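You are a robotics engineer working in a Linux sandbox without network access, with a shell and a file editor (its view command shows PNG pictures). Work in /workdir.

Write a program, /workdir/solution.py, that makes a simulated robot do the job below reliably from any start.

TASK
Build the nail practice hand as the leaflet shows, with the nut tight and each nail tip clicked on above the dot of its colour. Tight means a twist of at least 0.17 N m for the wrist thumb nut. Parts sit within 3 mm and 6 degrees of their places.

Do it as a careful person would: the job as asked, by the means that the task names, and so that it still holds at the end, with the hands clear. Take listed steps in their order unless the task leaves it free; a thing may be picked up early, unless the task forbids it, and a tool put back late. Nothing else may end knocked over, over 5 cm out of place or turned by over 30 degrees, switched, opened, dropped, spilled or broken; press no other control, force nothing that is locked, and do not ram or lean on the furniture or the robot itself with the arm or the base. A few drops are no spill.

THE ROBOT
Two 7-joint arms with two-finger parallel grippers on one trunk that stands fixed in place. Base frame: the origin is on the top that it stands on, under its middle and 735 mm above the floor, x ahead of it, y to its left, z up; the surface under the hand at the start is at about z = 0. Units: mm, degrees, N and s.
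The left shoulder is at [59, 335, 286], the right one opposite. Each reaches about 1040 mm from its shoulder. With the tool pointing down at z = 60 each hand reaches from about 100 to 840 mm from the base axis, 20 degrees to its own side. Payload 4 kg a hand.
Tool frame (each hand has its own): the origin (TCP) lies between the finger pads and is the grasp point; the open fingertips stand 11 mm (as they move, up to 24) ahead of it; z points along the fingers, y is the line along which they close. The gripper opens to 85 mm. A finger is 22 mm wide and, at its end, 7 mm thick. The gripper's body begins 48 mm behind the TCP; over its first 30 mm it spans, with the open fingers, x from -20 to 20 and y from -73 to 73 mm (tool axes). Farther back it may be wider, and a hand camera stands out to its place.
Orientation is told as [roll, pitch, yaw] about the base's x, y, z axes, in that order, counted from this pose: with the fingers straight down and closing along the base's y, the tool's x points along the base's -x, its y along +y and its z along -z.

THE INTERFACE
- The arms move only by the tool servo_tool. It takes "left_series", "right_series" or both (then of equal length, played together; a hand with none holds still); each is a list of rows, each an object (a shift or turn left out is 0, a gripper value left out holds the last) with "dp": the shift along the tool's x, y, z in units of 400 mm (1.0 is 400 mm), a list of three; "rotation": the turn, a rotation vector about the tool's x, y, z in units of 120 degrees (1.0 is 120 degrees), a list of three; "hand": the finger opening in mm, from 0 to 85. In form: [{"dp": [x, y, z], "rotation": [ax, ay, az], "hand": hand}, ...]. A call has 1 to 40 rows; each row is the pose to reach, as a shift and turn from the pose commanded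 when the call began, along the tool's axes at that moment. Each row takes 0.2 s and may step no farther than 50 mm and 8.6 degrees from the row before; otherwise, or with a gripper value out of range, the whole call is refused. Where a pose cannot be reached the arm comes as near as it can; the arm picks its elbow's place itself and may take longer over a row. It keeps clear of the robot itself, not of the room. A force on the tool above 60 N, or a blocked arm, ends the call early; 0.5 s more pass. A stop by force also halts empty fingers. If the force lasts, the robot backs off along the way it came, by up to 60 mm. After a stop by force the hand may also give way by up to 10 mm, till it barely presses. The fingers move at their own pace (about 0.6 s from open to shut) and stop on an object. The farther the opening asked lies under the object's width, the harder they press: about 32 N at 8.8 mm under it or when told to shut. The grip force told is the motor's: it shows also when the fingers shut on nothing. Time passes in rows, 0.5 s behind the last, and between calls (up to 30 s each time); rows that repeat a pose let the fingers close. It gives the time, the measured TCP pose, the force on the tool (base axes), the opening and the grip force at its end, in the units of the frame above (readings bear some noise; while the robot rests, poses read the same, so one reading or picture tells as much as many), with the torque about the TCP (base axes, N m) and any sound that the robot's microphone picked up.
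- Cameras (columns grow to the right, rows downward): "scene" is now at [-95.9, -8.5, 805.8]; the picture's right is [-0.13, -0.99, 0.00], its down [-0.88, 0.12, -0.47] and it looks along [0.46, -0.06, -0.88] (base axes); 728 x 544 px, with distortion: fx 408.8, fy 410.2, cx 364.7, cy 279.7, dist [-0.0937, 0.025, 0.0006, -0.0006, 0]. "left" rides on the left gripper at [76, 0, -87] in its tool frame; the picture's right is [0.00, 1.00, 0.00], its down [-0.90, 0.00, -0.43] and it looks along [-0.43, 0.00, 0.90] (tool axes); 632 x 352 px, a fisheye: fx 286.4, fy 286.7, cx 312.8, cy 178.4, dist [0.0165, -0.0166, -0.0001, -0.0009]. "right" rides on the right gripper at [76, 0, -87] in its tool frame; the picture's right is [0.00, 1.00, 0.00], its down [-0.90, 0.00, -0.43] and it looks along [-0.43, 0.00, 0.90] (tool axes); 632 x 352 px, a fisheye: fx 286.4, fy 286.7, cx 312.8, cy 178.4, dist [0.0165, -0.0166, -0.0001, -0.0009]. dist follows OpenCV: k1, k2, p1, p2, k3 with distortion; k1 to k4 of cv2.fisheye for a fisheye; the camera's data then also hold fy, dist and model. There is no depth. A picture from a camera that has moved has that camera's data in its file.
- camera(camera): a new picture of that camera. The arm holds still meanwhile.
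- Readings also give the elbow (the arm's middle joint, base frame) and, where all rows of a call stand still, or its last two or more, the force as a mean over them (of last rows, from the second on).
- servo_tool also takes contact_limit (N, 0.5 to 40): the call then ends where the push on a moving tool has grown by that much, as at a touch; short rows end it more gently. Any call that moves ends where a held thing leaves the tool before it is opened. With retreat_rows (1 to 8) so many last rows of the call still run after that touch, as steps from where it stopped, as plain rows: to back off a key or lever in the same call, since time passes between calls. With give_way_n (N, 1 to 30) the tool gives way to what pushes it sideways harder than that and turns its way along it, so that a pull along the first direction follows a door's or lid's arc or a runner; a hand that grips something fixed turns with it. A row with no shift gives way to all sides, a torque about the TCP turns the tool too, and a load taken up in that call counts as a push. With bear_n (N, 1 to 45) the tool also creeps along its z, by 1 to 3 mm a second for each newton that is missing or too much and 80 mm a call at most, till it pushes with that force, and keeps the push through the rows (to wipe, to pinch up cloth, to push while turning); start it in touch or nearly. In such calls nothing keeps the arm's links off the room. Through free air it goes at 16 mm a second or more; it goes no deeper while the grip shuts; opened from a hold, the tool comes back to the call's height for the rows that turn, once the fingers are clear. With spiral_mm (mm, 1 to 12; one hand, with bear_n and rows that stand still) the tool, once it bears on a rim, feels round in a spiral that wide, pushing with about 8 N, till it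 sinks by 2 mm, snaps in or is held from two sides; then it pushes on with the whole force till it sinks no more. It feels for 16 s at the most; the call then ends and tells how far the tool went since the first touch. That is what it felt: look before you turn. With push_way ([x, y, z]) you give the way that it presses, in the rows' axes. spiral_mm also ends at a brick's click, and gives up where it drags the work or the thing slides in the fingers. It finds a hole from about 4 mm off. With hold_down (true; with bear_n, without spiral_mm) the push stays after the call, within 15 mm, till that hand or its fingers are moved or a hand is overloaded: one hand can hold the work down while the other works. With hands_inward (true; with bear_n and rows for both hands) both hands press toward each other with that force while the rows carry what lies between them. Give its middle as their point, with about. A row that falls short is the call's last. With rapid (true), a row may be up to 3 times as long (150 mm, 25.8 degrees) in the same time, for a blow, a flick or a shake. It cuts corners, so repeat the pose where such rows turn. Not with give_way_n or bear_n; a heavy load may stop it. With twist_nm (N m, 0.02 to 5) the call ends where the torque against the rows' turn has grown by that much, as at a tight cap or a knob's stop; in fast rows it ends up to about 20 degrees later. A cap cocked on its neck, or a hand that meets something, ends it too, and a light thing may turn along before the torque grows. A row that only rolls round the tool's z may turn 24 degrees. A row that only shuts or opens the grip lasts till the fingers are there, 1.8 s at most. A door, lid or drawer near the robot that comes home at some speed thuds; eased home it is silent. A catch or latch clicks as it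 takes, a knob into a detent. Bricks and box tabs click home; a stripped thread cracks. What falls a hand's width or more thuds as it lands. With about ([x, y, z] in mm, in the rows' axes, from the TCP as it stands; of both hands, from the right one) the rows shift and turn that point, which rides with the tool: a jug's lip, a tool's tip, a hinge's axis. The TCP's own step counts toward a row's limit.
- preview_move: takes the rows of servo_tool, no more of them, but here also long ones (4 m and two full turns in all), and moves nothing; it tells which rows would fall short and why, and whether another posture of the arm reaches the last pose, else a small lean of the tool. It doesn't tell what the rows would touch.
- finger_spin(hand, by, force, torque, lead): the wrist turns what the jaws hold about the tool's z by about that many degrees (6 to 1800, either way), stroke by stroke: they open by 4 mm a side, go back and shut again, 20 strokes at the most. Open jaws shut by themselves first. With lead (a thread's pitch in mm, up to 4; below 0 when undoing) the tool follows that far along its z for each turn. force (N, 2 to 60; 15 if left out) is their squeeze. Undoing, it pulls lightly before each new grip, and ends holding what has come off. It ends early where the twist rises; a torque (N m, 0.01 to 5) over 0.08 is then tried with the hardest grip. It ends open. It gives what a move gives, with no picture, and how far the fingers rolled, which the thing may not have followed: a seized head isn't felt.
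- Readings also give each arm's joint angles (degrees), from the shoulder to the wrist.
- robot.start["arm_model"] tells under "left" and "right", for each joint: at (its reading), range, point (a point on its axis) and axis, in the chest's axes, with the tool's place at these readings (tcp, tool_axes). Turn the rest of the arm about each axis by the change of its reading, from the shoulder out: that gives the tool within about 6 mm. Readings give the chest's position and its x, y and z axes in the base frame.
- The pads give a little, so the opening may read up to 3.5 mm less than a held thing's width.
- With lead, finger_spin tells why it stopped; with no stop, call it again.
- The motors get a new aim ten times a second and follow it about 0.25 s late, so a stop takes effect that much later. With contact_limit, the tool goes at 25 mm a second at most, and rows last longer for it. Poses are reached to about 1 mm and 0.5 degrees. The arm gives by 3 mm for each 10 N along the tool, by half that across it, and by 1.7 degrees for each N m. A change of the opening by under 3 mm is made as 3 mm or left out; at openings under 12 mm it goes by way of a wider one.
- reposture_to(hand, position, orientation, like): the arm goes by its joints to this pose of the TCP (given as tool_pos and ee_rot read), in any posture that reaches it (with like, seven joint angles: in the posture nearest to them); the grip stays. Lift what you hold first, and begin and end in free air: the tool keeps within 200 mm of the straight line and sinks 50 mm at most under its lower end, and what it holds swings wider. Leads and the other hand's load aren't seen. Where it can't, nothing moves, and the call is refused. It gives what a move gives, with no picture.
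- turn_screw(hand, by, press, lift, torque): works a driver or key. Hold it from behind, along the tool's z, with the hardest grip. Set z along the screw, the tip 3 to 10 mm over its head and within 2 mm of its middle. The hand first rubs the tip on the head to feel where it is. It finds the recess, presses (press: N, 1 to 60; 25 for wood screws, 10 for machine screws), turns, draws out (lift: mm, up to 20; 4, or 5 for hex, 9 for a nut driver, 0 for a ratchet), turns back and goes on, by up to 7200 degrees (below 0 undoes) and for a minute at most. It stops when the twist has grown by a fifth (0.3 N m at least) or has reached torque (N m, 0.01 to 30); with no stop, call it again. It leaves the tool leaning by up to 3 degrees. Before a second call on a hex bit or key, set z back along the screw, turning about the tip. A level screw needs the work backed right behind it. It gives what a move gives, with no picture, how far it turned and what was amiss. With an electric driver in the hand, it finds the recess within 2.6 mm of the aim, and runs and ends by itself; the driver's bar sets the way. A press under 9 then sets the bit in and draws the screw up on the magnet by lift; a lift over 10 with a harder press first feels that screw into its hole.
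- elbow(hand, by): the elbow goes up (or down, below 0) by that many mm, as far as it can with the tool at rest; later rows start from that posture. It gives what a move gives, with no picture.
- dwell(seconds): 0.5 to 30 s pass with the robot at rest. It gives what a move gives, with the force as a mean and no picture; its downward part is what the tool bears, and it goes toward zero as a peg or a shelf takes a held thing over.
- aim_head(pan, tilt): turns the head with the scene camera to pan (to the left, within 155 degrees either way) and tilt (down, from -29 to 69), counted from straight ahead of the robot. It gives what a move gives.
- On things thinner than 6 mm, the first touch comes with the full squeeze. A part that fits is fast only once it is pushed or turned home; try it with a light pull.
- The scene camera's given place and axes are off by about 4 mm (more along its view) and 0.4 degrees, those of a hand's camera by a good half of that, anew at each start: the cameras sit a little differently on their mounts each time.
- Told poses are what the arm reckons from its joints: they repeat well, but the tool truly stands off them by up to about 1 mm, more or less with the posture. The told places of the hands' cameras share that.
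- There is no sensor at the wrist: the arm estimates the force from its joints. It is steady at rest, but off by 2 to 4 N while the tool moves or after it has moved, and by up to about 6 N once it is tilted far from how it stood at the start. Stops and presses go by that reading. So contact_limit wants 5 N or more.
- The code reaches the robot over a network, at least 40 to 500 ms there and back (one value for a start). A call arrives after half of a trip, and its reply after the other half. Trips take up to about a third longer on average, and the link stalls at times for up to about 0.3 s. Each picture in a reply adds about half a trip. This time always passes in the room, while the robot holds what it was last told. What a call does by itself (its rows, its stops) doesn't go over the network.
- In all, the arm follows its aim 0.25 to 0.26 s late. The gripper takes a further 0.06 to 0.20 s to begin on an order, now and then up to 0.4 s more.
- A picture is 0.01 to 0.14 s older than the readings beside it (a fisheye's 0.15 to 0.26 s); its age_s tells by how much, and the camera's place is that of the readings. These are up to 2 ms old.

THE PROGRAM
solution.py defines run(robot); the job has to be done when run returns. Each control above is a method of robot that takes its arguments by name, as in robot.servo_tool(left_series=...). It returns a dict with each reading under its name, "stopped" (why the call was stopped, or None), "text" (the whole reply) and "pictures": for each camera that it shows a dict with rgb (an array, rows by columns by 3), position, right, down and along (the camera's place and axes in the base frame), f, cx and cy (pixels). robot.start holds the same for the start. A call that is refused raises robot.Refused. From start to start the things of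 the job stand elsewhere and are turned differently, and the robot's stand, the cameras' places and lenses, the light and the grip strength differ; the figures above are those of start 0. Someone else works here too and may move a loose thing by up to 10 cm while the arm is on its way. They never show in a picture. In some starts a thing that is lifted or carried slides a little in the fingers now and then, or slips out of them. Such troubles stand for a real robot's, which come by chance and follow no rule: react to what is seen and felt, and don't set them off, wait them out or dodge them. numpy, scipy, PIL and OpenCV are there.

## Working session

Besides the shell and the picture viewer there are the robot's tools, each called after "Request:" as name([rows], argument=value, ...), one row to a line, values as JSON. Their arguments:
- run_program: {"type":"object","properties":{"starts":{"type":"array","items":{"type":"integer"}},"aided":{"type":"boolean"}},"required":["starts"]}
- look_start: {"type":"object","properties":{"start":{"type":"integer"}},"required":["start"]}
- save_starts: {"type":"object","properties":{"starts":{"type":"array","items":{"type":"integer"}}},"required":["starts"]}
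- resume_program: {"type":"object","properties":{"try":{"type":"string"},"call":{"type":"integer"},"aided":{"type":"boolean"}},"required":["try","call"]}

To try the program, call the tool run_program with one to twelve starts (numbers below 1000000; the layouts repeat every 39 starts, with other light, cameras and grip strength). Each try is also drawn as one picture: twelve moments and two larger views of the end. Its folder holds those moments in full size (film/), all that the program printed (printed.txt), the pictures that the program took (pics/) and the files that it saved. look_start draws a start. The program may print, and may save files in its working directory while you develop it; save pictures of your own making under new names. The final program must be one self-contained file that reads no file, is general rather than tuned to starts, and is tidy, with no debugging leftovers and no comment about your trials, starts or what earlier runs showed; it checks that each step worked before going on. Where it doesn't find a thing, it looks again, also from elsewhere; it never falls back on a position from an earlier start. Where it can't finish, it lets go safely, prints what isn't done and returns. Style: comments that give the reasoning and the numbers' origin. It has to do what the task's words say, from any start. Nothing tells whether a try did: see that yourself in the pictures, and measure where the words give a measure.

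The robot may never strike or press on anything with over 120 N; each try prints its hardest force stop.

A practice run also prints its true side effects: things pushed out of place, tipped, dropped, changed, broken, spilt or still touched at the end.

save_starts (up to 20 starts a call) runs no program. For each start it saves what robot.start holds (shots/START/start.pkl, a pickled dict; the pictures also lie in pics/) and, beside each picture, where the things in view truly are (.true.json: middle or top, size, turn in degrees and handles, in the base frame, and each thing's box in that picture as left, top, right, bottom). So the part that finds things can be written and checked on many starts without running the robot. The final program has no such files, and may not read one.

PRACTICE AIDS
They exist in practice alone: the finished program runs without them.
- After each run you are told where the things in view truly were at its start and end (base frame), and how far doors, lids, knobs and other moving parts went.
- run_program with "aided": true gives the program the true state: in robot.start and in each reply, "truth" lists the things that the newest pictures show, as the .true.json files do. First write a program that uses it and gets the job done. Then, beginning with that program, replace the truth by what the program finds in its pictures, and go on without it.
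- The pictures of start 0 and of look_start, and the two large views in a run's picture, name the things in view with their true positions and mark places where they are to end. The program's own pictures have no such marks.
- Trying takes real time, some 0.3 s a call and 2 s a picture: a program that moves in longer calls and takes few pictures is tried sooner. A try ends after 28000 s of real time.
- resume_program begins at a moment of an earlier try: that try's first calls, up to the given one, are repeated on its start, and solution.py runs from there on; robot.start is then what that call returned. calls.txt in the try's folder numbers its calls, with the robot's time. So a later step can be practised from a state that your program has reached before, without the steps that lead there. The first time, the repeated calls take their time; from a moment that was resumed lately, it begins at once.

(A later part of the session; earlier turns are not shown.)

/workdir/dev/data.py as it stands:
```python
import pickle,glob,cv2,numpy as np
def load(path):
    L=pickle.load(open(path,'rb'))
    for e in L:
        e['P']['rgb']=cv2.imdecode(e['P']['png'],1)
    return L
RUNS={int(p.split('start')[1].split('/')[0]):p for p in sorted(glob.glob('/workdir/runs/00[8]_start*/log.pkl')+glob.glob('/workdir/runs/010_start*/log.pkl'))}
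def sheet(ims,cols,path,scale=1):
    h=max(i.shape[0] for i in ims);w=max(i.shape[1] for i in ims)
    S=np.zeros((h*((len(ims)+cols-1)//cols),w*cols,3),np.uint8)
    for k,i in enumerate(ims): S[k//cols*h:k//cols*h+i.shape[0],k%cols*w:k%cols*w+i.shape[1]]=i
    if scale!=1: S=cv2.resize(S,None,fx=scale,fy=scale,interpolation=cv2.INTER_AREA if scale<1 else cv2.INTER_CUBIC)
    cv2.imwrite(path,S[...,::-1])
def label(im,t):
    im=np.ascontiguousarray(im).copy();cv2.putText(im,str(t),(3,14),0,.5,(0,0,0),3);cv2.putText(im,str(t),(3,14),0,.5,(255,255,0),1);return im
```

```bash
cd /workdir; cat src/20_vision.py
```

```text
# --------------------------------------------------------------------------
# Seeing: pictures, and fitting a known shape to the edges in them
# --------------------------------------------------------------------------
OWN = (0, 0, 0)  # as a tint: whatever tells the piece's own colour from its surroundings
ANY = (1, 1, 1)  # as a tint: any change from the surroundings, for a white thing on white with shaded sides


class Solid:
    """A convex piece of a thing, given by points; a flat one is a mark on a face (a hole, a dot).

    `tint` holds the weights of red, green and blue whose sum rises on stepping into its outline;
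    pieces of one tint merge into one outline. Without a tint it only hides what lies behind it.
    """

    def __init__(self, points, tint=None, weight=1.0):
        self.points, self.tint, self.weight = np.array(points, float), tint, weight
        self.planes = None
        if np.ptp(self.points[:, 2]) > 0:
            hull = ConvexHull(self.points)
            self.points, self.planes = self.points[hull.vertices], np.unique(hull.equations.round(6), axis=0)
        self.low, self.high = self.points.min(0), self.points.max(0)

    def distance(self, points):
        """Below zero inside; rather too small off the corners."""
        return (points @ self.planes[:, :3].T + self.planes[:, 3]).max(1)

    def rim(self, eye, spacing):
        """Points along the outline as seen from `eye`, and the outline's outward normals in space."""
        rays = self.points - eye
        axis = rays.mean(0) / np.linalg.norm(rays.mean(0))
        across = np.cross(axis, np.eye(3)[np.argmin(np.abs(axis))])
        seen = (rays @ np.stack([across, np.cross(axis, across)], 1)) / (rays @ axis)[:, None]
        corners = self.points[cv2.convexHull(np.float32(1000 * seen), returnPoints=False)[:, 0]]
        sides = np.roll(corners, -1, 0) - corners
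        normals = np.cross(sides, corners - eye)
        lengths = np.linalg.norm(normals, axis=1)
        normals /= lengths[:, None] + 1e-9
        normals *= np.sign(np.sum(normals * (corners - self.points.mean(0))))
        ends = np.cumsum(lengths) / np.linalg.norm(rays.mean(0))
        count = max(int(ends[-1] / spacing), 12)
        along = (np.arange(count) + 0.5) * ends[-1] / count
        k = np.searchsorted(ends, along)
        share = 1 - (ends[k] - along) / np.diff(ends, prepend=0)[k]
        return corners[k] + share[:, None] * sides[k], normals[k]

    def crossed(self, eye, points, behind=False, margin=0.0):
        """Whether it lies between the eye and each point; with `behind`, anywhere on that line of sight."""
        if self.planes is None:
            return np.zeros(len(points), bool)
        height = self.planes[:, :3] @ eye + self.planes[:, 3] - margin
        slope = (points - eye) @ self.planes[:, :3].T
        cuts = -height / np.where(np.abs(slope) < 1e-9, 1e-9, slope)
        enters = np.where(slope < 0, cuts, 0).max(1)
        leaves = np.where(slope >= 0, cuts, np.inf).min(1)
        return (enters < leaves) & (behind | (enters < 1 - (1.0 + 2 * margin) / np.linalg.norm(points - eye, axis=1)))


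def circle(x, y, z, radius, count=24):
    return np.array([(x, y, z) + radius * toward(angle) for angle in np.arange(count) * 360 / count])


def prism(outline, bottom, top):
    return np.array([(x, y, z) for x, y, *_ in outline for z in (bottom, top)])


def oblong(x, y, width, length, corner=0.0):
    """Outline of a rectangle with rounded corners."""
    arcs = np.array([toward(angle)[:2] for angle in range(9, 360, 18)])
    return (x, y) + corner * arcs + np.sign(arcs) * (width / 2 - corner, length / 2 - corner)


def jaw_solids(opening):
    """The jaws as the hand camera sees them, in the tool frame."""
    tip, inner = fingertip_reach(opening), opening / 2
    pad = [(x, inner + y, tip - z) for x in (-11, 11) for y, z in ((0, 0), (7.5, 0), (0, 39), (13, 39))]
    link = [(x, y, z) for x in (-19, 19) for y, z in
            ((inner + 2, tip - 40), (inner + 30, tip - 48), (8, -85), (70, -85))]
    return [Solid(np.array(points) * (1, side, 1)) for points in (pad, link) for side in (1, -1)]


class Picture:
    """A picture with its camera. `blinds` are (pose, solids) of things known to block the view."""

    def __init__(self, data, mount=np.zeros(6), blinds=()):
        self.rgb, self.blinds = np.float32(data["rgb"]), list(blinds)
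        self.focal, self.centre = np.array([data["f"], data["fy"]]), np.array([data["cx"], data["cy"]])
        self.bend, self.fisheye = np.array(data["dist"]), data["model"] == "fisheye"
        axes = Rotation.from_matrix(np.array([data["right"], data["down"], data["along"]]).T)
        self.told = Pose(data["position"], axes.as_matrix())
        self.remount(mount)

    def remount(self, mount):
        self.camera = self.told * flat(0, 0, 0).nudged(mount)

    def behind(self, blinds):
        """The same picture with more things in the way."""
        twin = copy.copy(self)
        twin.blinds = self.blinds + list(blinds)
        return twin

    def without(self, solids):
        """The same picture, for looking at a thing that is among its blinds."""
        twin = copy.copy(self)
        twin.blinds = [blind for blind in self.blinds if blind[1] is not solids]
        return twin

    def pixels(self, points):
        q = self.camera.into(points)
        off_axis = np.hypot(q[..., 0], q[..., 1]) + 1e-9
        angle = np.minimum(np.arctan2(off_axis, q[..., 2]), 1.3)
        if self.fisheye:
            radius = angle * np.polyval(np.r_[self.bend[::-1], 1], angle ** 2)
        else:  # the tangential terms shift by under a pixel and are left out
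            radius = np.tan(angle) * np.polyval(np.r_[self.bend[[4, 1, 0]], 1], np.minimum(np.tan(angle) ** 2, 2))
        return q[..., :2] * (radius / off_axis)[..., None] * self.focal + self.centre

    def colours(self, pixels):
        """Colours at a two-dimensional array of pixel places."""
        return cv2.remap(self.rgb, np.float32(pixels), None, cv2.INTER_LINEAR, borderMode=cv2.BORDER_REPLICATE)

    def frames(self, pixels, margin=3):
        inside = ((pixels > margin) & (pixels < np.array(self.rgb.shape[1::-1]) - 1 - margin)).all(-1)
        if self.fisheye:  # black beyond the lens's circle
            inside &= np.linalg.norm(pixels - self.centre, axis=-1) < 308 - margin
        return inside

    def shows(self, points, margin=1.5):
        clear = self.frames(self.pixels(points))
        for pose, solids in self.blinds:
            for solid in solids:
                clear &= ~solid.crossed(pose.into(self.camera.p), pose.into(points), margin=margin)
        return clear

    def scale_at(self, point):
        """Millimetres a pixel."""
        return np.linalg.norm(point - self.camera.p) / self.focal[0]


class TopView:
    """A picture laid out on a level square: x along the columns, y along the rows."""

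    def __init__(self, picture, centre, size, step):
        self.step, self.corner = step, np.array(centre, float) - (size / 2, size / 2, 0)
        count = int(size / step) + 1
        pixels = picture.pixels(self.place(np.stack(np.meshgrid(np.arange(count), np.arange(count)), -1)))
        self.rgb = picture.colours(pixels)
        coarse = np.arange(0, count + 5, 6)  # hidden parts are found on a coarser grid, to save time
        places = self.place(np.stack(np.meshgrid(coarse, coarse), -1))
        shown = picture.shows(places.reshape(-1, 3)).reshape(places.shape[:2])
        self.shown = np.kron(shown, np.ones((6, 6), bool))[3:count + 3, 3:count + 3] & picture.frames(pixels)

    def place(self, cells):
        cells = np.asarray(cells, float)
        return self.corner + self.step * np.concatenate([cells, 0 * cells[..., :1]], -1)

    def cell(self, points):
        return (np.asarray(points)[..., :2] - self.corner[:2]) / self.step

    def blurred(self, image, width):
        return cv2.GaussianBlur(np.float32(image), (0, 0), width / self.step)


@dataclass
class Edges:
    """Points of a shape's outline and the edges found next to them in one picture."""
    picture: Picture
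    points: np.ndarray  # in the shape's frame
    found: np.ndarray  # pixels
    normals: np.ndarray  # outward, in the picture
    weights: np.ndarray  # 0 where there is no edge
    pieces: np.ndarray  # which solid each point belongs to
    hidden: int  # how many more points are out of sight

    def misses(self, pose):
        return np.sum((self.picture.pixels(pose.out(self.points)) - self.found) * self.normals, 1)


def find_edges(picture, solids, pose, reach):
    """Look up to `reach` pixels to both sides of the outline for a step in each piece's tint."""
    eye, scale = pose.into(picture.camera.p), picture.scale_at(pose.p)
    points, outward, pieces = [], [], []
    for k, solid in enumerate(solids):
        if solid.tint is not None:
            rim, normals = solid.rim(eye, max(3 * scale, np.ptp(solid.points) / 25))
            free = np.ones(len(rim), bool)
            for other in solids:
                if other is not solid:
                    merges = other.tint == solid.tint
                    free &= ~other.crossed(eye, rim + merges * scale * normals, behind=merges)
            points.append(rim[free])
            outward.append(normals[free])
            pieces += [k] * free.sum()
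    points, outward, pieces = np.vstack(points), np.vstack(outward), np.array(pieces, int)
    shown = picture.shows(pose.out(points), margin=1.0 + scale)
    points, outward, pieces = points[shown], outward[shown], pieces[shown]
    if len(points) < 6:
        return None
    pixels = picture.pixels(pose.out(points))
    normals = picture.pixels(pose.out(points + 0.1 * outward)) - pixels
    normals /= np.linalg.norm(normals, axis=1, keepdims=True)
    offsets = np.arange(-round(reach) - 2, round(reach) + 2.1, 0.5)
    lines = pixels[:, None] + offsets[:, None] * normals[:, None]
    sideways = normals[:, None, ::-1] * (1, -1)
    colours = sum(picture.colours(lines + k * sideways) for k in (-1, 0, 1)) / 3
    tints = np.array([solids[k].tint for k in pieces], float)
    for k in set(pieces):
        if solids[k].tint == OWN:
            its = pieces == k
            inner = picture.pixels(pose.out((points[its] + solids[k].points.mean(0)) / 2))
            contrast = np.median(picture.colours(inner[None])[0], 0) - colours[its, -3:].mean(1)
            contrast -= 0.94 * contrast.mean(1, keepdims=True)  # shade changes brightness more than hue
            tints[its] = contrast / (np.linalg.norm(contrast, axis=1, keepdims=True) + 0.5)
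    signal = np.einsum("nsc,nc->ns", colours, tints)
    if solids[0].tint == ANY:
        change = colours - colours[:, -3:].mean(1, keepdims=True)
        change -= 0.85 * change.mean(2, keepdims=True)
        signal = 200 * np.log1p(np.linalg.norm(change, axis=2) / 30)
    fall = -2 * ndimage.gaussian_filter1d(signal, 1.5, order=1, mode="nearest")
    peaks = (fall >= np.roll(fall, 1, 1)) & (fall > np.roll(fall, -1, 1)) & (np.abs(offsets) <= reach + 1)
    liking = np.where(peaks, fall, 0) * np.exp(-0.5 * (offsets / reach) ** 2)
    k, n = np.clip(liking.argmax(1), 1, len(offsets) - 2), np.arange(len(points))
    before, peak, after = fall[n, k - 1], fall[n, k], fall[n, k + 1]
    place = offsets[k] + 0.25 * (after - before) / np.maximum(2 * peak - before - after, 1e-3)
    # Tints are scaled so that grain makes steps of about 1 a pixel, and clear edges 5 or more.
    weights = np.clip((peak - 1.5) / 4, 0, 1) * peaks[n, k] * [solids[k].weight for k in pieces]
    return Edges(picture, points, pixels + place[:, None] * normals, normals, weights, pieces, int((~shown).sum()))


@dataclass
class Fit:
    pose: Pose
    match: float = 0.0  # share of the visible outline that lies on an edge, 0 to 1
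    seen: float = 0.0  # share of the outline that is visible
    scatter: float = 1.0  # of the edges about the outline, in pixels
    edges: list = field(default_factory=list)


def fit(pictures, solids, guess, spread, reach=4.0, axes=np.eye(3)):
    """Shift and turn a shape until its outline lies on the edges of the pictures.

    `spread` tells how far it may be from the guess (3 shifts and 3 turns, along `axes`);
    `reach` (mm) how far from the outline edges are looked for at first.
    """
    # Bright colours bleed outward by up to a pixel, so each tint's outline may also swell as a whole.
    tints = sorted({solid.tint for solid in solids if solid.tint is not None})
    spread = np.r_[np.maximum(spread, 1e-3), [0.25] * len(tints)]

    def moved(step):
        return guess.nudged(np.r_[axes @ step[:3], axes @ step[3:6]])

    step = np.zeros(len(spread))
    for share in (1.0, 1.0, 0.6, 0.3, 0.0, 0.0):
        reaches = [max(share * reach / picture.scale_at(guess.p), 2.0) for picture in pictures]
        sets = [find_edges(picture, solids, moved(step), r) for picture, r in zip(pictures, reaches)]
        sets = [edges for edges in sets if edges]
        if not sets:
            return Fit(guess)
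        weights = np.concatenate([edges.weights for edges in sets])
        pieces = [solids[k] for edges in sets for k in edges.pieces]
        swells = np.array([6 + tints.index(piece.tint) for piece in pieces])

        def misses(step):
            pose = moved(step)
            return np.concatenate([edges.misses(pose) for edges in sets]) + step[swells]

        miss = misses(step)
        slopes = np.stack([misses(step + 0.05 * e) - miss for e in np.eye(len(step))], 1) / 0.05
        for _ in range(3):  # Gauss-Newton; an edge far from the others' consensus counts less and less
            trust = weights / (1 + (miss / (0.5 * max(reaches))) ** 2) ** 2
            step = step - np.linalg.solve((slopes.T * trust) @ slopes + np.diag(spread ** -2.0),
                                          (slopes.T * trust) @ miss + step / spread ** 2)
            miss = misses(step)
    return Fit(moved(step), match=weights @ np.exp(-0.5 * miss ** 2) / sum(piece.weight for piece in pieces),
               seen=len(pieces) / (len(pieces) + sum(edges.hidden for edges in sets)),
               scatter=np.sqrt((weights @ np.minimum(miss ** 2, 0.5) + 0.5) / (weights.sum() + 1)), edges=sets)
```

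```bash
cd /workdir; cat src/30_find.py; cat mk.sh build.sh dev/wrap.py dev/helpers.py
```

```text
# --------------------------------------------------------------------------
# Finding things in a picture without knowing where they are
# --------------------------------------------------------------------------
WORK_AREA = np.array([450.0, 100.0, 0.0]), 1400.0  # middle and side of a square that holds all the arms reach
VIEW_RANGE = 400.0  # from here a hand camera shows a nail tip 10 pixels wide


def balanced(view):
    """The view's colours with the light's cast taken out: the table top is grey."""
    rgb = view.rgb[view.shown]
    level = rgb.mean(1, keepdims=True)
    grey = (np.ptp(rgb, axis=1) < 0.16 * level[:, 0]) & (level[:, 0] > 90) & (level[:, 0] < 248)
    return view.rgb / (np.median(rgb[grey] / level[grey], 0) if grey.sum() > 200 else 1.0)


def hue_and_chroma(rgb):
    red, green, blue = np.moveaxis(np.asarray(rgb, float), -1, 0)
    a, b = red - (green + blue) / 2, 0.866 * (green - blue)
    return np.degrees(np.arctan2(b, a)) % 360, np.hypot(a, b)


def find_slabs(view, size, inside):
    """Poses of rectangles that have an edge along their sides and `inside` true within; likeliest first."""
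    shade = view.blurred(np.log(view.rgb + 20), 1.5)
    middle, scores = (np.array(view.shown.shape) - 1) / 2, []
    width, length = np.round(np.array(size) / view.step).astype(int)
    for yaw in range(0, 180, 4):
        spin = cv2.getRotationMatrix2D(tuple(middle), yaw, 1.0)
        turned, filled, shown = (cv2.warpAffine(np.float32(image), spin, view.shown.shape, borderMode=border)
                                 for image, border in ((shade, cv2.BORDER_REPLICATE), (inside, 0), (view.shown, 0)))
        sides = []
        for axis, span, window in ((1, width, (3, int(0.85 * length))), (0, length, (int(0.85 * width), 3))):
            # A tenth in brightness from cell to cell is a full edge; what is hidden counts as a third of one.
            edge = np.minimum(np.abs(np.gradient(turned, axis=axis)).max(2) / 0.1, 1)
            edge = cv2.blur(ndimage.maximum_filter1d(edge, 3, axis) * shown + 0.3 * (1 - shown), window)
            sides += [np.roll(edge, span // 2, axis), np.roll(edge, -(span // 2), axis)]
        box = int(0.9 * width), int(0.9 * length)
        score = np.prod(sides, 0) ** 0.25 * cv2.blur(filled * shown, box) / np.maximum(cv2.blur(shown, box), 0.6)
        scores.append(cv2.warpAffine(score, spin, view.shown.shape, flags=cv2.WARP_INVERSE_MAP + cv2.INTER_LINEAR))
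    scores = np.nan_to_num(scores)
    peaks = np.argwhere((scores == ndimage.maximum_filter(scores, (9, 11, 11), mode="wrap")) & (scores > 0.2))
    return [flat(*view.place((column, row))[:2], 0, 4.0 * turn)
            for turn, row, column in peaks[np.argsort(-scores[tuple(peaks.T)])[:8]]]


def level_spread(shift, height=0.5, turn=5.0):
    """For `fit`: a thing that lies level."""
    return [shift, shift, height, 0.05, 0.05, turn]


def best_of(fits):
    return max(fits, key=lambda found: found.match * found.seen ** 0.3, default=Fit(flat(0, 0, 0)))


def fit_near(pictures, solids, guess):
    """Fit a slab whose place is known to 20 mm only, as from the scene camera."""
    rough = best_of(fit(pictures, solids, guess.shifted((x, y, 0)), level_spread(8, turn=2), reach=8)
                    for x in (0, -12, 12) for y in (0, -12, 12))
    return fit(pictures, solids, levelled(rough.pose, 0), level_spread(4, 1.0, 2), reach=4)


def find_rest(picture, solids):
    """The rest is the dark slab; its dots, and what is built on it, tell which way round it lies."""
    view = TopView(picture, WORK_AREA[0] + 10 * UP, WORK_AREA[1], 3.0)
    level, rgb = view.rgb.mean(2), balanced(view)
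    dark = (level < 0.8 * np.percentile(level[view.shown], 75)) & (hue_and_chroma(rgb)[1] < 30)
    return best_of(fit([picture], solids, slab * flat(0, 0, 0, turn), level_spread(6), reach=9)
                   for slab in find_slabs(view, REST_SIZE, dark + 0.8 * is_skin(rgb)) for turn in (0, 180))


def find_trays(picture, rest):
    """Fits of the green and the grey tray, for their floors and rims matter to the jaws."""
    view = TopView(picture, WORK_AREA[0] + 6 * UP, WORK_AREA[1], 3.0)
    level, (hue, chroma) = view.rgb.mean(2), hue_and_chroma(balanced(view))
    free = outside(rest, REST_SIZE, view.place(np.indices(hue.shape).T)) > 0
    insides = {"green tray": (chroma > 12) & (hue > 70) & (hue < 160),
               "grey tray": (chroma < 12) & (level > 60) & (level < 200) & free}
    return {kind: best_of(fit([picture], SHAPES[kind], slab, level_spread(5), reach=8)
                          for slab in find_slabs(view, TRAY_SIZE, inside)[:3]) for kind, inside in insides.items()}


def find_leaflet(picture):
    """(likeness, pose): the print is laid over the picture for every place and turn."""
    shades = np.array([[int(digit) for digit in row] for row in LEAFLET_PRINT.split()], float)
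    shades = (shades - shades.mean()) / shades.std()
    heights = 240.0 - 20.0 * np.arange(len(shades))
    views = [TopView(picture, WORK_AREA[0] + z * UP, WORK_AREA[1] + 400, 5.0) for z in heights]
    layers = [view.blurred(view.rgb.mean(2), 7.0) for view in views]
    best = (0.0, None)
    margin, count = 56, len(layers[0])  # the print reaches 280 mm from its middle at the most
    for yaw in range(0, 360, 4):
        product = total = squares = 0.0
        for row, layer, z in zip(shades, layers, heights):
            for shade, x in zip(row, range(-200, 201, 20)):
                a, b, _ = np.round(turn_z(yaw) @ (x, LEAFLET_FOOT + LEAFLET_SLOPE * z, 0) / 5.0).astype(int) + margin
                patch = layer[b:b + count - 2 * margin:2, a:a + count - 2 * margin:2]
                product, total, squares = product + shade * patch, total + patch, squares + patch ** 2
        likeness = product / shades.size / np.sqrt(squares / shades.size - (total / shades.size) ** 2 + 50)
        row, column = np.unravel_index(likeness.argmax(), likeness.shape)
        if likeness[row, column] > best[0]:
            best = likeness[row, column], flat(*views[0].place(2 * np.array([column, row]) + margin)[:2], 0, yaw)
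    return best


def is_skin(rgb):
    hue, chroma = hue_and_chroma(rgb)
    return (chroma > 20) & (hue > 8) & (hue < 66)


def colour_gaps(rgb):
    """How unlike each nail colour it is; under 1 is within what that colour can look like."""
    hue, chroma = hue_and_chroma(rgb)
    gaps = {f"{name} tip": max(abs(wrap(hue - middle)) / spread, 20 / (chroma + 1))
            for name, (middle, spread) in HUES.items()}
    cream = np.linalg.norm(chroma * toward(hue) - 12 * toward(35))
    return {**gaps, "white tip": max(cream / 24, 170 / (max(rgb) + 1))}


def tip_colour(picture, pose):
    """The more colourful half of a tip's top, which leaves out the glints; grey ground tells the light's cast."""
    ring = circle(0, 0, 1, 1, 16)
    top = picture.colours(picture.pixels(pose.out([ring * (6 * r, 10.5 * r, 6.5) for r in (0.25, 0.5, 0.7, 0.85)])))
    ground = np.median(picture.colours(picture.pixels(pose.out([ring * (15, 20, 0)])))[0], 0) + 1
    chroma = hue_and_chroma(top)[1]
    cast = ground / ground.mean() if np.ptp(ground) < 0.17 * ground.mean() else 1.0
    return top[chroma >= np.median(chroma)].mean(0) / cast ** 0.5  # only by half, as an overexposed top has lost it


def spots_of(view, image, inner, outer, clear, yaws=(0,), among=True):
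    """(cell, turn) of the best spots where the image is higher on the ring `inner` than on `outer`, all round.

    Steps beyond `clear` count little more, so a faint thing scores and a strong edge on one side doesn't.
    """
    margin, count = 24, len(image)
    image = np.pad(image, margin, "edge")

    def shifted(ring, yaw):
        shifts = np.int32(np.round(ring @ turn_z(yaw).T / view.step)) + margin
        return [image[y:y + count, x:x + count] for x, y, _ in shifts]

    def score_at(yaw):
        steps = (a - b for a, b in zip(shifted(inner, yaw), shifted(outer, yaw)))
        return sum(step / (np.abs(step) + clear) for step in steps) / len(inner)

    scores = np.array([view.blurred(score_at(yaw), 1.2) for yaw in yaws])
    score = scores.max(0) * (view.shown & among)
    cells = np.argwhere((score > 0.38) & (score == ndimage.maximum_filter(score, int(20 / view.step))))
    return [(cell, yaws[scores[:, cell[0], cell[1]].argmax()]) for cell in cells[np.argsort(-score[tuple(cells.T)])[:16]]]


def guess_by_holes(picture, view, at_height):
    """Palm, back and fingers: their holes are dark spots on skin, and show even where parts touch."""
    smooth, ring = view.blurred(view.rgb, 1.0), circle(0, 0, 0, 1, 12)
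    holes = [cell for cell, _ in spots_of(view, -smooth[..., 0], 0.8 * ring, 6.0 * ring, 30,
                                          among=is_skin(view.blurred(view.rgb, 2.5)))]
    span = np.r_[PIN_HOLES[1] - PIN_HOLES[0], 0]
    # Counted from its ring, the first four of these lines lie within any finger, and the last two beside it.
    strips = np.array([np.linspace((x, -14, z), (x, -54, z), 16) for x, z in
                       ((-5, 2), (5, 2), (-4, 10), (4, 10), (-17, 6), (17, 6))])
    for hole in holes:
        guesses = []
        for mate, (kind, top) in itertools.product(holes, (("palm", BLOCK_TOP), ("back", BACK_TOP))):
            first, second = at_height(hole, top), at_height(mate, top)
            if abs(np.linalg.norm(second - first) - np.linalg.norm(span)) < 4:
                guesses.append((kind, flat(*first, bearing(second - first) - bearing(span)) * flat(*-PIN_HOLES[0], 0)))
        poses = [flat(*at_height(hole, RING_TOP), yaw) for yaw in range(0, 360, 3)]
        skin = picture.colours(picture.pixels(np.array([pose.out(strips.reshape(-1, 3)) for pose in poses]))) @ SKIN
        skin = np.percentile(skin.reshape(len(poses), *strips.shape[:2]), 25, axis=2)
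        along = poses[np.argmax(skin[:, :4].min(1) - 0.3 * skin[:, 4:].mean(1))]
        yield guesses + [(kind, along * flat(*-ring_of(kind))) for kind in FINGER_SIZES]


def guess_by_contrast(picture, view, at_height, kinds):
    """Nail tips are more colourful or brighter than what lies round them, and the nut is darker."""
    smooth, ring, yaws = view.blurred(view.rgb, 1.2), circle(0, 0, 0, 1, 12), range(0, 180, 20)
    inner, outer, chroma = ring * (4, 8.5, 0), ring * (10.5, 15.5, 0), np.float32(hue_and_chroma(smooth)[1])
    for image, clear in ((chroma, 20), (smooth @ np.float32((0.6, 0.4, 0)), 4)):
        for cell, yaw in spots_of(view, image, inner, outer, clear, yaws):
            pose = flat(*at_height(cell, 6.0), yaw)
            gaps = colour_gaps(tip_colour(picture, pose))
            for kind in [kind for kind in sorted(gaps, key=gaps.get) if kind in kinds and gaps[kind] < 1.15][:1]:
                yield [(kind, pose), (kind, pose * HALF_TURN)]
    for cell, _ in spots_of(view, -smooth[..., 1], 8 * ring, 19 * ring, 30, among=chroma < 40):
        yield [("nut", flat(*at_height(cell, 8.0)))]


def merit(found):
    """Which of two fits to the same patch is the better: mirror images differ only in their scatter."""
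    return found.match - found.scatter


def in_good_view(picture, points, within=VIEW_RANGE):
    """For each point, whether a hand camera's picture shows it well enough to find a part there."""
    rays = points - picture.camera.p
    distances = np.linalg.norm(rays, axis=1)
    return (picture.shows(points, margin=3) & picture.frames(picture.pixels(points), margin=6)
            & (distances < within) & (-rays[:, 2] > 0.5 * distances))


def fit_lying(pictures, kind, guess):
    """Fit a part that lies level within some 6 mm of the guess."""
    reach = 3.5 + np.ptp(points_of(kind)[:, 1]) / 25
    rough = fit(pictures, SHAPES[kind], guess, level_spread(6, turn=12), reach=reach)
    return fit(pictures, SHAPES[kind], levelled(rough.pose, guess.p[2]), level_spread(3, 1.0), reach=3)


def least_match(kind, distance):
    """True fits score higher. Shadow hides some of a tall part's outline; any pale patch is a little like the white tip."""
    if kind == "white tip":
        return 0.66 if distance < 210 else 0.76
    return 0.65 if kind in ("palm", "back", "nut") else 0.75


def find_parts(picture, ground, kinds):
    """The parts of these kinds in a hand camera's picture; `ground` gives the height of what a point lies over."""
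    eye = picture.camera.p
    view = TopView(picture, (*eye[:2], 12.0), 2 * min(VIEW_RANGE, 1.8 * eye[2]), 1.25)
    view.shown &= np.linalg.norm(view.place(np.indices(view.shown.shape).T) - eye, axis=2) < min(VIEW_RANGE, 2 * eye[2])

    def at_height(cell, height):
        """The point under a thing that shows in this cell and stands `height` over the ground."""
        place = view.place(cell[::-1])
        return eye + (place - eye) * (ground(place) + height - eye[2]) / (place[2] - eye[2]) - height * UP

    def share_in_view(kind, pose):
        return in_good_view(picture, pose.out(footprint(kind))).mean()

    parts = []
    for guesses in itertools.chain(guess_by_holes(picture, view, at_height),
                                   guess_by_contrast(picture, view, at_height, kinds)):
        fits = [(kind, fit_lying([picture], kind, guess)) for kind, guess in guesses
                if kind in kinds and share_in_view(kind, guess) > 0.5]
        for kind, best in sorted(fits, key=lambda pair: -merit(pair[1]))[:1]:
            if best.match > least_match(kind, np.linalg.norm(best.pose.p - eye)) and share_in_view(kind, best.pose) > 0.85:
                doubt = colour_gaps(tip_colour(picture, best.pose))[kind] if kind in TIPS else 0
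                parts.append(Part(kind, levelled(best.pose), best.match - 0.1 * doubt))
    return apart(sorted(parts, key=lambda part: -part.score))


def covers(part, point):
    """Whether the point lies within the part's outline, seen from above."""
    return ConvexHull(part.pose.out(footprint(part.kind))[:, :2]).equations.dot((*point[:2], 1)).max() < 2


def apart(parts):
    """Of sightings at one place, the first."""
    kept = []
    for part in parts:
        if not any(covers(other, part.pose.p) or covers(part, other.pose.p) for other in kept):
            kept.append(part)
    return kept
#!/bin/bash
cd /workdir; ./build.sh src/[0-8]*.py dev/helpers.py dev/wrap.py
#!/bin/bash
# ./build.sh file...  -> solution.py
cd /workdir; cat "$@" > solution.py; python3 -m py_compile solution.py && wc -l solution.py


# ---- dev wrapper: records every call ----
import pickle as _pk, time as _tm, traceback as _tb
KIND={'palm piece':'palm','hand back piece':'back','wrist thumb nut':'nut','practice thumb':'thumb','practice finger':'finger','practice long finger':'long finger','practice little finger':'little finger',**{c+' nail tip':c+' tip' for c in('red','pink','purple','teal','white')}}
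def tpose(t): return flat(t['centre'][0],t['centre'][1],t['foot_top_z'][0],t['yaw'])
class _Rec:
    def __init__(s,robot):
        s.r=robot;s.start=robot.start;s.Refused=robot.Refused;s.log=[];s.truth=robot.start.get('truth');s.keep('start',{},robot.start)
    def keep(s,name,kw,r):
        r=dict(r)
        if r.get('pictures'): r['pictures']={c:{**{k:v for k,v in P.items() if k!='rgb'},'png':cv2.imencode('.png',P['rgb'])[1]} for c,P in r['pictures'].items()}
        if r.get('truth'): s.truth=r['truth']
        s.log.append((name,kw,r))
    def __getattr__(s,name):
        def f(**kw):
            try: r=getattr(s.r,name)(**kw)
            except s.Refused as e:
                s.log.append((name,kw,{'refused':str(e)}));print('REFUSED',name,e);raise
            s.keep(name,kw,r)
            extra=[l for l in r['text'].split('\n') if not l.startswith(('t:','left_','right_','chest','head pan','truth','left joints allow','right joints allow'))]
            if extra and name!='camera': print(f'  [{len(s.log)-1}]',name,' / '.join(extra)[:400])
            return r
        return f
_run=run
def run(robot):
    global REC
    REC=rec=_Rec(robot);t0=_tm.time();np.set_printoptions(precision=1,suppress=True,linewidth=160)
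    try: _run(rec)
    except Exception: print(_tb.format_exc())
    finally:
        print('calls',len(rec.log),'real',round(_tm.time()-t0),'cpu',round(_tm.process_time()),'t',[r['t'] for _,_,r in rec.log if 't' in r][-1]);_pk.dump(rec.log,open('log.pkl','wb'))
def show(p): return f'{p.p.round(1)} yaw {p.yaw:.1f} tilt {p.tilt:.1f}'
def tru(kind,near):
    c=[t for t in REC.truth or [] if KIND.get(t['name'],t['name'])==kind]
    if not c: return ''
    t=min(c,key=lambda t:np.linalg.norm(np.array(t['centre'])-near));return f"T{[int(v) for v in t['centre'][:2]]} z{t['foot_top_z'][0]:.0f} yaw {t['yaw']:.0f} tilt {t['tilt']}"
```

```bash
cd /workdir; cat dev/lib.py dev/lay.py dev/t_plan.py dev/ed.py; ls dev runs
```

```text
import sys,glob;sys.path.insert(0,'/workdir/dev')
for _f in sorted(glob.glob('/workdir/src/[0-8]*.py')): exec(compile(open(_f).read(),_f,'exec'))
from data import *
import pickle,os
def tpose(t): return flat(t['centre'][0],t['centre'][1],t['foot_top_z'][0],t['yaw'])
def toolpose(e):
    s=e['cam'];r=e['read'];return Pose(r[s+'_tool_pos'],Rotation.from_euler('xyz',r[s+'_ee_rot'],degrees=True).as_matrix()@FINGERS_DOWN)
MOUNT=pickle.load(open('/workdir/tmp/mount.pkl','rb')) if os.path.exists('/workdir/tmp/mount.pkl') else {}
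def pic(e,s=None):
    b=[] if e['cam']=='scene' else [(toolpose(e),jaw_solids(e['read'][e['cam']+'_opening']))]
    return Picture(e['P'],MOUNT.get((s,e['cam']),np.zeros(6)),b)
def crop(p,centre,half,zoom,edges=(),pose=None,pts=()):
    c=p.pixels(np.asarray(centre,float));h=half/p.scale_at(np.asarray(centre,float));z=zoom/(2*h)
    M=np.array([[z,0,zoom/2-z*c[0]],[0,z,zoom/2-z*c[1]]]);im=cv2.warpAffine(p.rgb,M,(zoom,zoom),flags=cv2.INTER_CUBIC).clip(0,255).astype(np.uint8)
    def dot(uv,col):
        for q in (uv*z+M[:,2]).reshape(-1,2): cv2.circle(im,tuple(int(v) for v in q*16),16,col,-1,cv2.LINE_AA,4)
    for e in edges:
        if e.picture is p:
            dot(p.pixels(pose.out(e.points)),(0,0,255));dot(e.found[e.weights>.3],(0,200,0))
    for q in pts: dot(p.pixels(q),(255,0,255))
    return im
def loadlog(run):
    L=pickle.load(open(glob.glob(f'/workdir/runs/{run}*/log.pkl')[0],'rb'))
    for n,k,r in L:
        for P in (r.get('pictures') or {}).values(): P['rgb']=cv2.imdecode(P['png'],1)
    return L
def logpics(L,mounts=None):
    out=[];read=L[0][2]
    for i,(n,k,r) in enumerate(L):
        if 'left_tool_pos' in r: read=r
        if n=='camera' and 'pictures' in r:
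            cam=k['camera'];e={'cam':cam,'read':read,'P':r['pictures'][cam]}
            b=[] if cam=='scene' else [(toolpose(e),jaw_solids(read[cam+'_opening']))]
            out.append((i,cam,Picture(e['P'],(mounts or {}).get(cam,np.zeros(6)),b),r.get('truth'),read))
    return out
from lib import *
import json,time
KIND={'palm piece':'palm','hand back piece':'back','wrist thumb nut':'nut','practice thumb':'thumb','practice finger':'finger','practice long finger':'long finger','practice little finger':'little finger',**{c+' nail tip':c+' tip' for c in('red','pink','purple','teal','white')}}
def things(n):
    T=[]
    for f in sorted(glob.glob(f'/workdir/shots/{n}/pics/*.true.json')):
        j=json.load(open(f))
        for t in (j if isinstance(j,list) else j['things']):
            if not any(t['name']==u['name'] and t['centre']==u['centre'] for u in T): T.append(t)
    if n in RUNS:
        for e in pickle.load(open(RUNS[n],'rb')):
            for t in e['truth']:
                if sum(u['name']==t['name'] for u in T)<(2 if t['name']=='practice finger' else 1) and not any(t['name']==u['name'] and np.linalg.norm(np.subtract(t['centre'],u['centre']))<20 for u in T): T.append(t)
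    return T
class Fake:
    def __init__(s,n): s.start=pickle.load(open(f'/workdir/shots/{n}/start.pkl','rb'))
def layout(n):
    cell=Cell(Fake(n));T=things(n);first=lambda k:[tpose(t) for t in T if t['name']==k][0]
    cell.leaflet=first('practice hand leaflet');cell.rest=first('practice hand rest')
    C=pickle.load(open('/workdir/tmp/trays.pkl','rb')) if os.path.exists('/workdir/tmp/trays.pkl') else {}
    if n not in C:
        C[n]=[(k,*t.pose.p[:2],t.pose.yaw) for k,t in find_trays(Picture(cell.robot.start['pictures']['scene']),cell.rest).items()];pickle.dump(C,open('/workdir/tmp/trays.pkl','wb'))
    cell.trays=[Part(k,flat(x,y,0,a)) for k,x,y,a in C[n]]
    for tray,name in zip(cell.trays,('palm parts tray','finger parts tray')):
        if any(t['name']==name for t in T): tray.pose=first(name);tray.true=True
    cell.loose=[Part(KIND[t['name']],tpose(t)) for t in T if t['name'] in KIND];cell.mark_bounds()
    return cell
def seats():
    out=[('palm',PALM_ON_REST)];F={}
    for k in (4,1,0,3,2):
        kind,peg,direction,dot=DIGITS[k];F[k]=PALM_ON_REST*flat(*peg,LEDGE,direction)*flat(*-ring_of(kind));out.append((kind,F[k]))
    out+=[('back',PALM_ON_REST.raised(BLOCK_TOP)),('nut',PALM_ON_REST*flat(*PIN_HOLES[1],BLOCK_TOP+BACK_TOP))]
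    return out+[(c+' tip',F[k]*flat(0,tenon_of(DIGITS[k][0])[1]-SOCKET,NAIL_BED)) for k,c in enumerate(('red','white','pink','purple','teal'))]
if __name__=='__main__':
  for n in range(26):
    cell=layout(n);msg=[];t0=time.time()
    for kind,seat in seats():
        c=[p for p in cell.loose if p.kind==kind]
        if not c: msg.append(kind+':?');cell.built.append(Part(kind,seat));continue
        part=c[0]
        if kind!='back':
            H=holds_at(cell,part,part.pose);D=holds_at(cell,part,cell.rest*seat,[h for h in H if h.grip.mounts and (kind!='nut' or abs(heading_and_lean(h.tool)[1])<1)])
            if not H: msg.append(f'{kind}:NONE{part.pose.p[:2].round()}')
            elif not D: msg.append(f'{kind}:stage')
            elif D[0].cost>9: msg.append(f'{kind}:{D[0].cost:.0f}')
        cell.loose.remove(part);part.pose=seat;cell.built.append(part)
    print(n,[(t.pose.p[:2].round().tolist(),round(t.pose.yaw),hasattr(t,'true')) for t in cell.trays[:1]],msg,round(time.time()-t0,1))
from lay import *
import sys
def hs(h,pose): 
    t=pose*h.tool;return f"{h.arm.side[0]}({heading_and_lean(t)[0]:.0f},{heading_and_lean(t)[1]:.0f},r{np.degrees(np.arcsin(t.R[2,1])):.0f})"
for n in map(int,sys.argv[1:]):
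    cell=layout(n);t0=time.time();print('==',n,len(cell.loose),flush=True);S=seats()
    for kind,seat in S:
        c=[p for p in cell.loose if p.kind==kind]
        if not c: cell.built.append(Part(kind,seat));continue
        part=c[0];msg=[];t1=time.time();E=Errand(cell,part,seat)
        for k in range(8):
            m=E.next_move(2.0)
            if not m:
                for o in sorted((o for o in cell.loose if o is not part and np.linalg.norm(o.pose.p-part.pose.p)<280),key=lambda o:np.linalg.norm(o.pose.p-part.pose.p)):
                    m=Errand(cell,o,dict(S)[o.kind]).stopover(2.0,part.pose.p)
                    if m: break
            if not m: msg.append('STUCK');break
            if m.how=='mount':
                if msg or kind=='back' or m.holds[0].cost>10: msg.append(f'take {m.holds[0].cost:.0f} '+' '.join(hs(h,part.pose) for h in m.holds)+f' turn {wrap(E.seat.yaw-part.pose.yaw):.0f}')
                break
            msg.append(f'{m.how} {m.part.kind if m.part is not part else ""} {hs(m.holds[0],m.part.pose)} {m.part.pose.step_to(m.goal)[[0,1,5]].round().astype(int).tolist()}');m.part.pose=m.goal
        if msg: print('  ',kind,*msg,f'{time.time()-t1:.0f}s',sep=' | ',flush=True)
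        cell.loose.remove(part);part.pose=seat;cell.built.append(part)
def sub(f,a,b):
    f='/workdir/src/'+f; s=open(f).read(); assert s.count(a)==1,(f,s.count(a),a); open(f,'w').write(s.replace(a,b))
dev:
_a.py
_b.py
avg.py
ba.py
ba2.py
cal.py
collect.py
data.py
ed.py
geo.py
helpers.py
kin.py
lay.py
leaf.py
lib.py
lib0.py
lib1.py
m1.py
m2.py
m3.py
m4.py
m5.py
restv.py
sf2.py
sf3.py
sf4.py
sf5.py
sf6.py
shapefit.py
t_hand.py
t_plan.py
t_scene.py
t_tip.py
th.sh
tipset.py
undef.py
v1.py
v2.py
v3.py
wrap.py
x1.py
x2.py
x3.py
xbase.py

runs:
002_start1
004_start1
005_start1
006_start1
007_start0
007_start1
008_start0
008_start1
009_start1
010_start10
010_start11
010_start12
010_start13
010_start2
010_start3
010_start4
010_start5
010_start6
010_start7
010_start8
010_start9
011_start10
011_start5
012_start5
013_start10
014_start10
015_start10
016_start10
017_start10
017_start3
017_start6
017_start8
018_start10
018_start3
019_start10
019_start3
```

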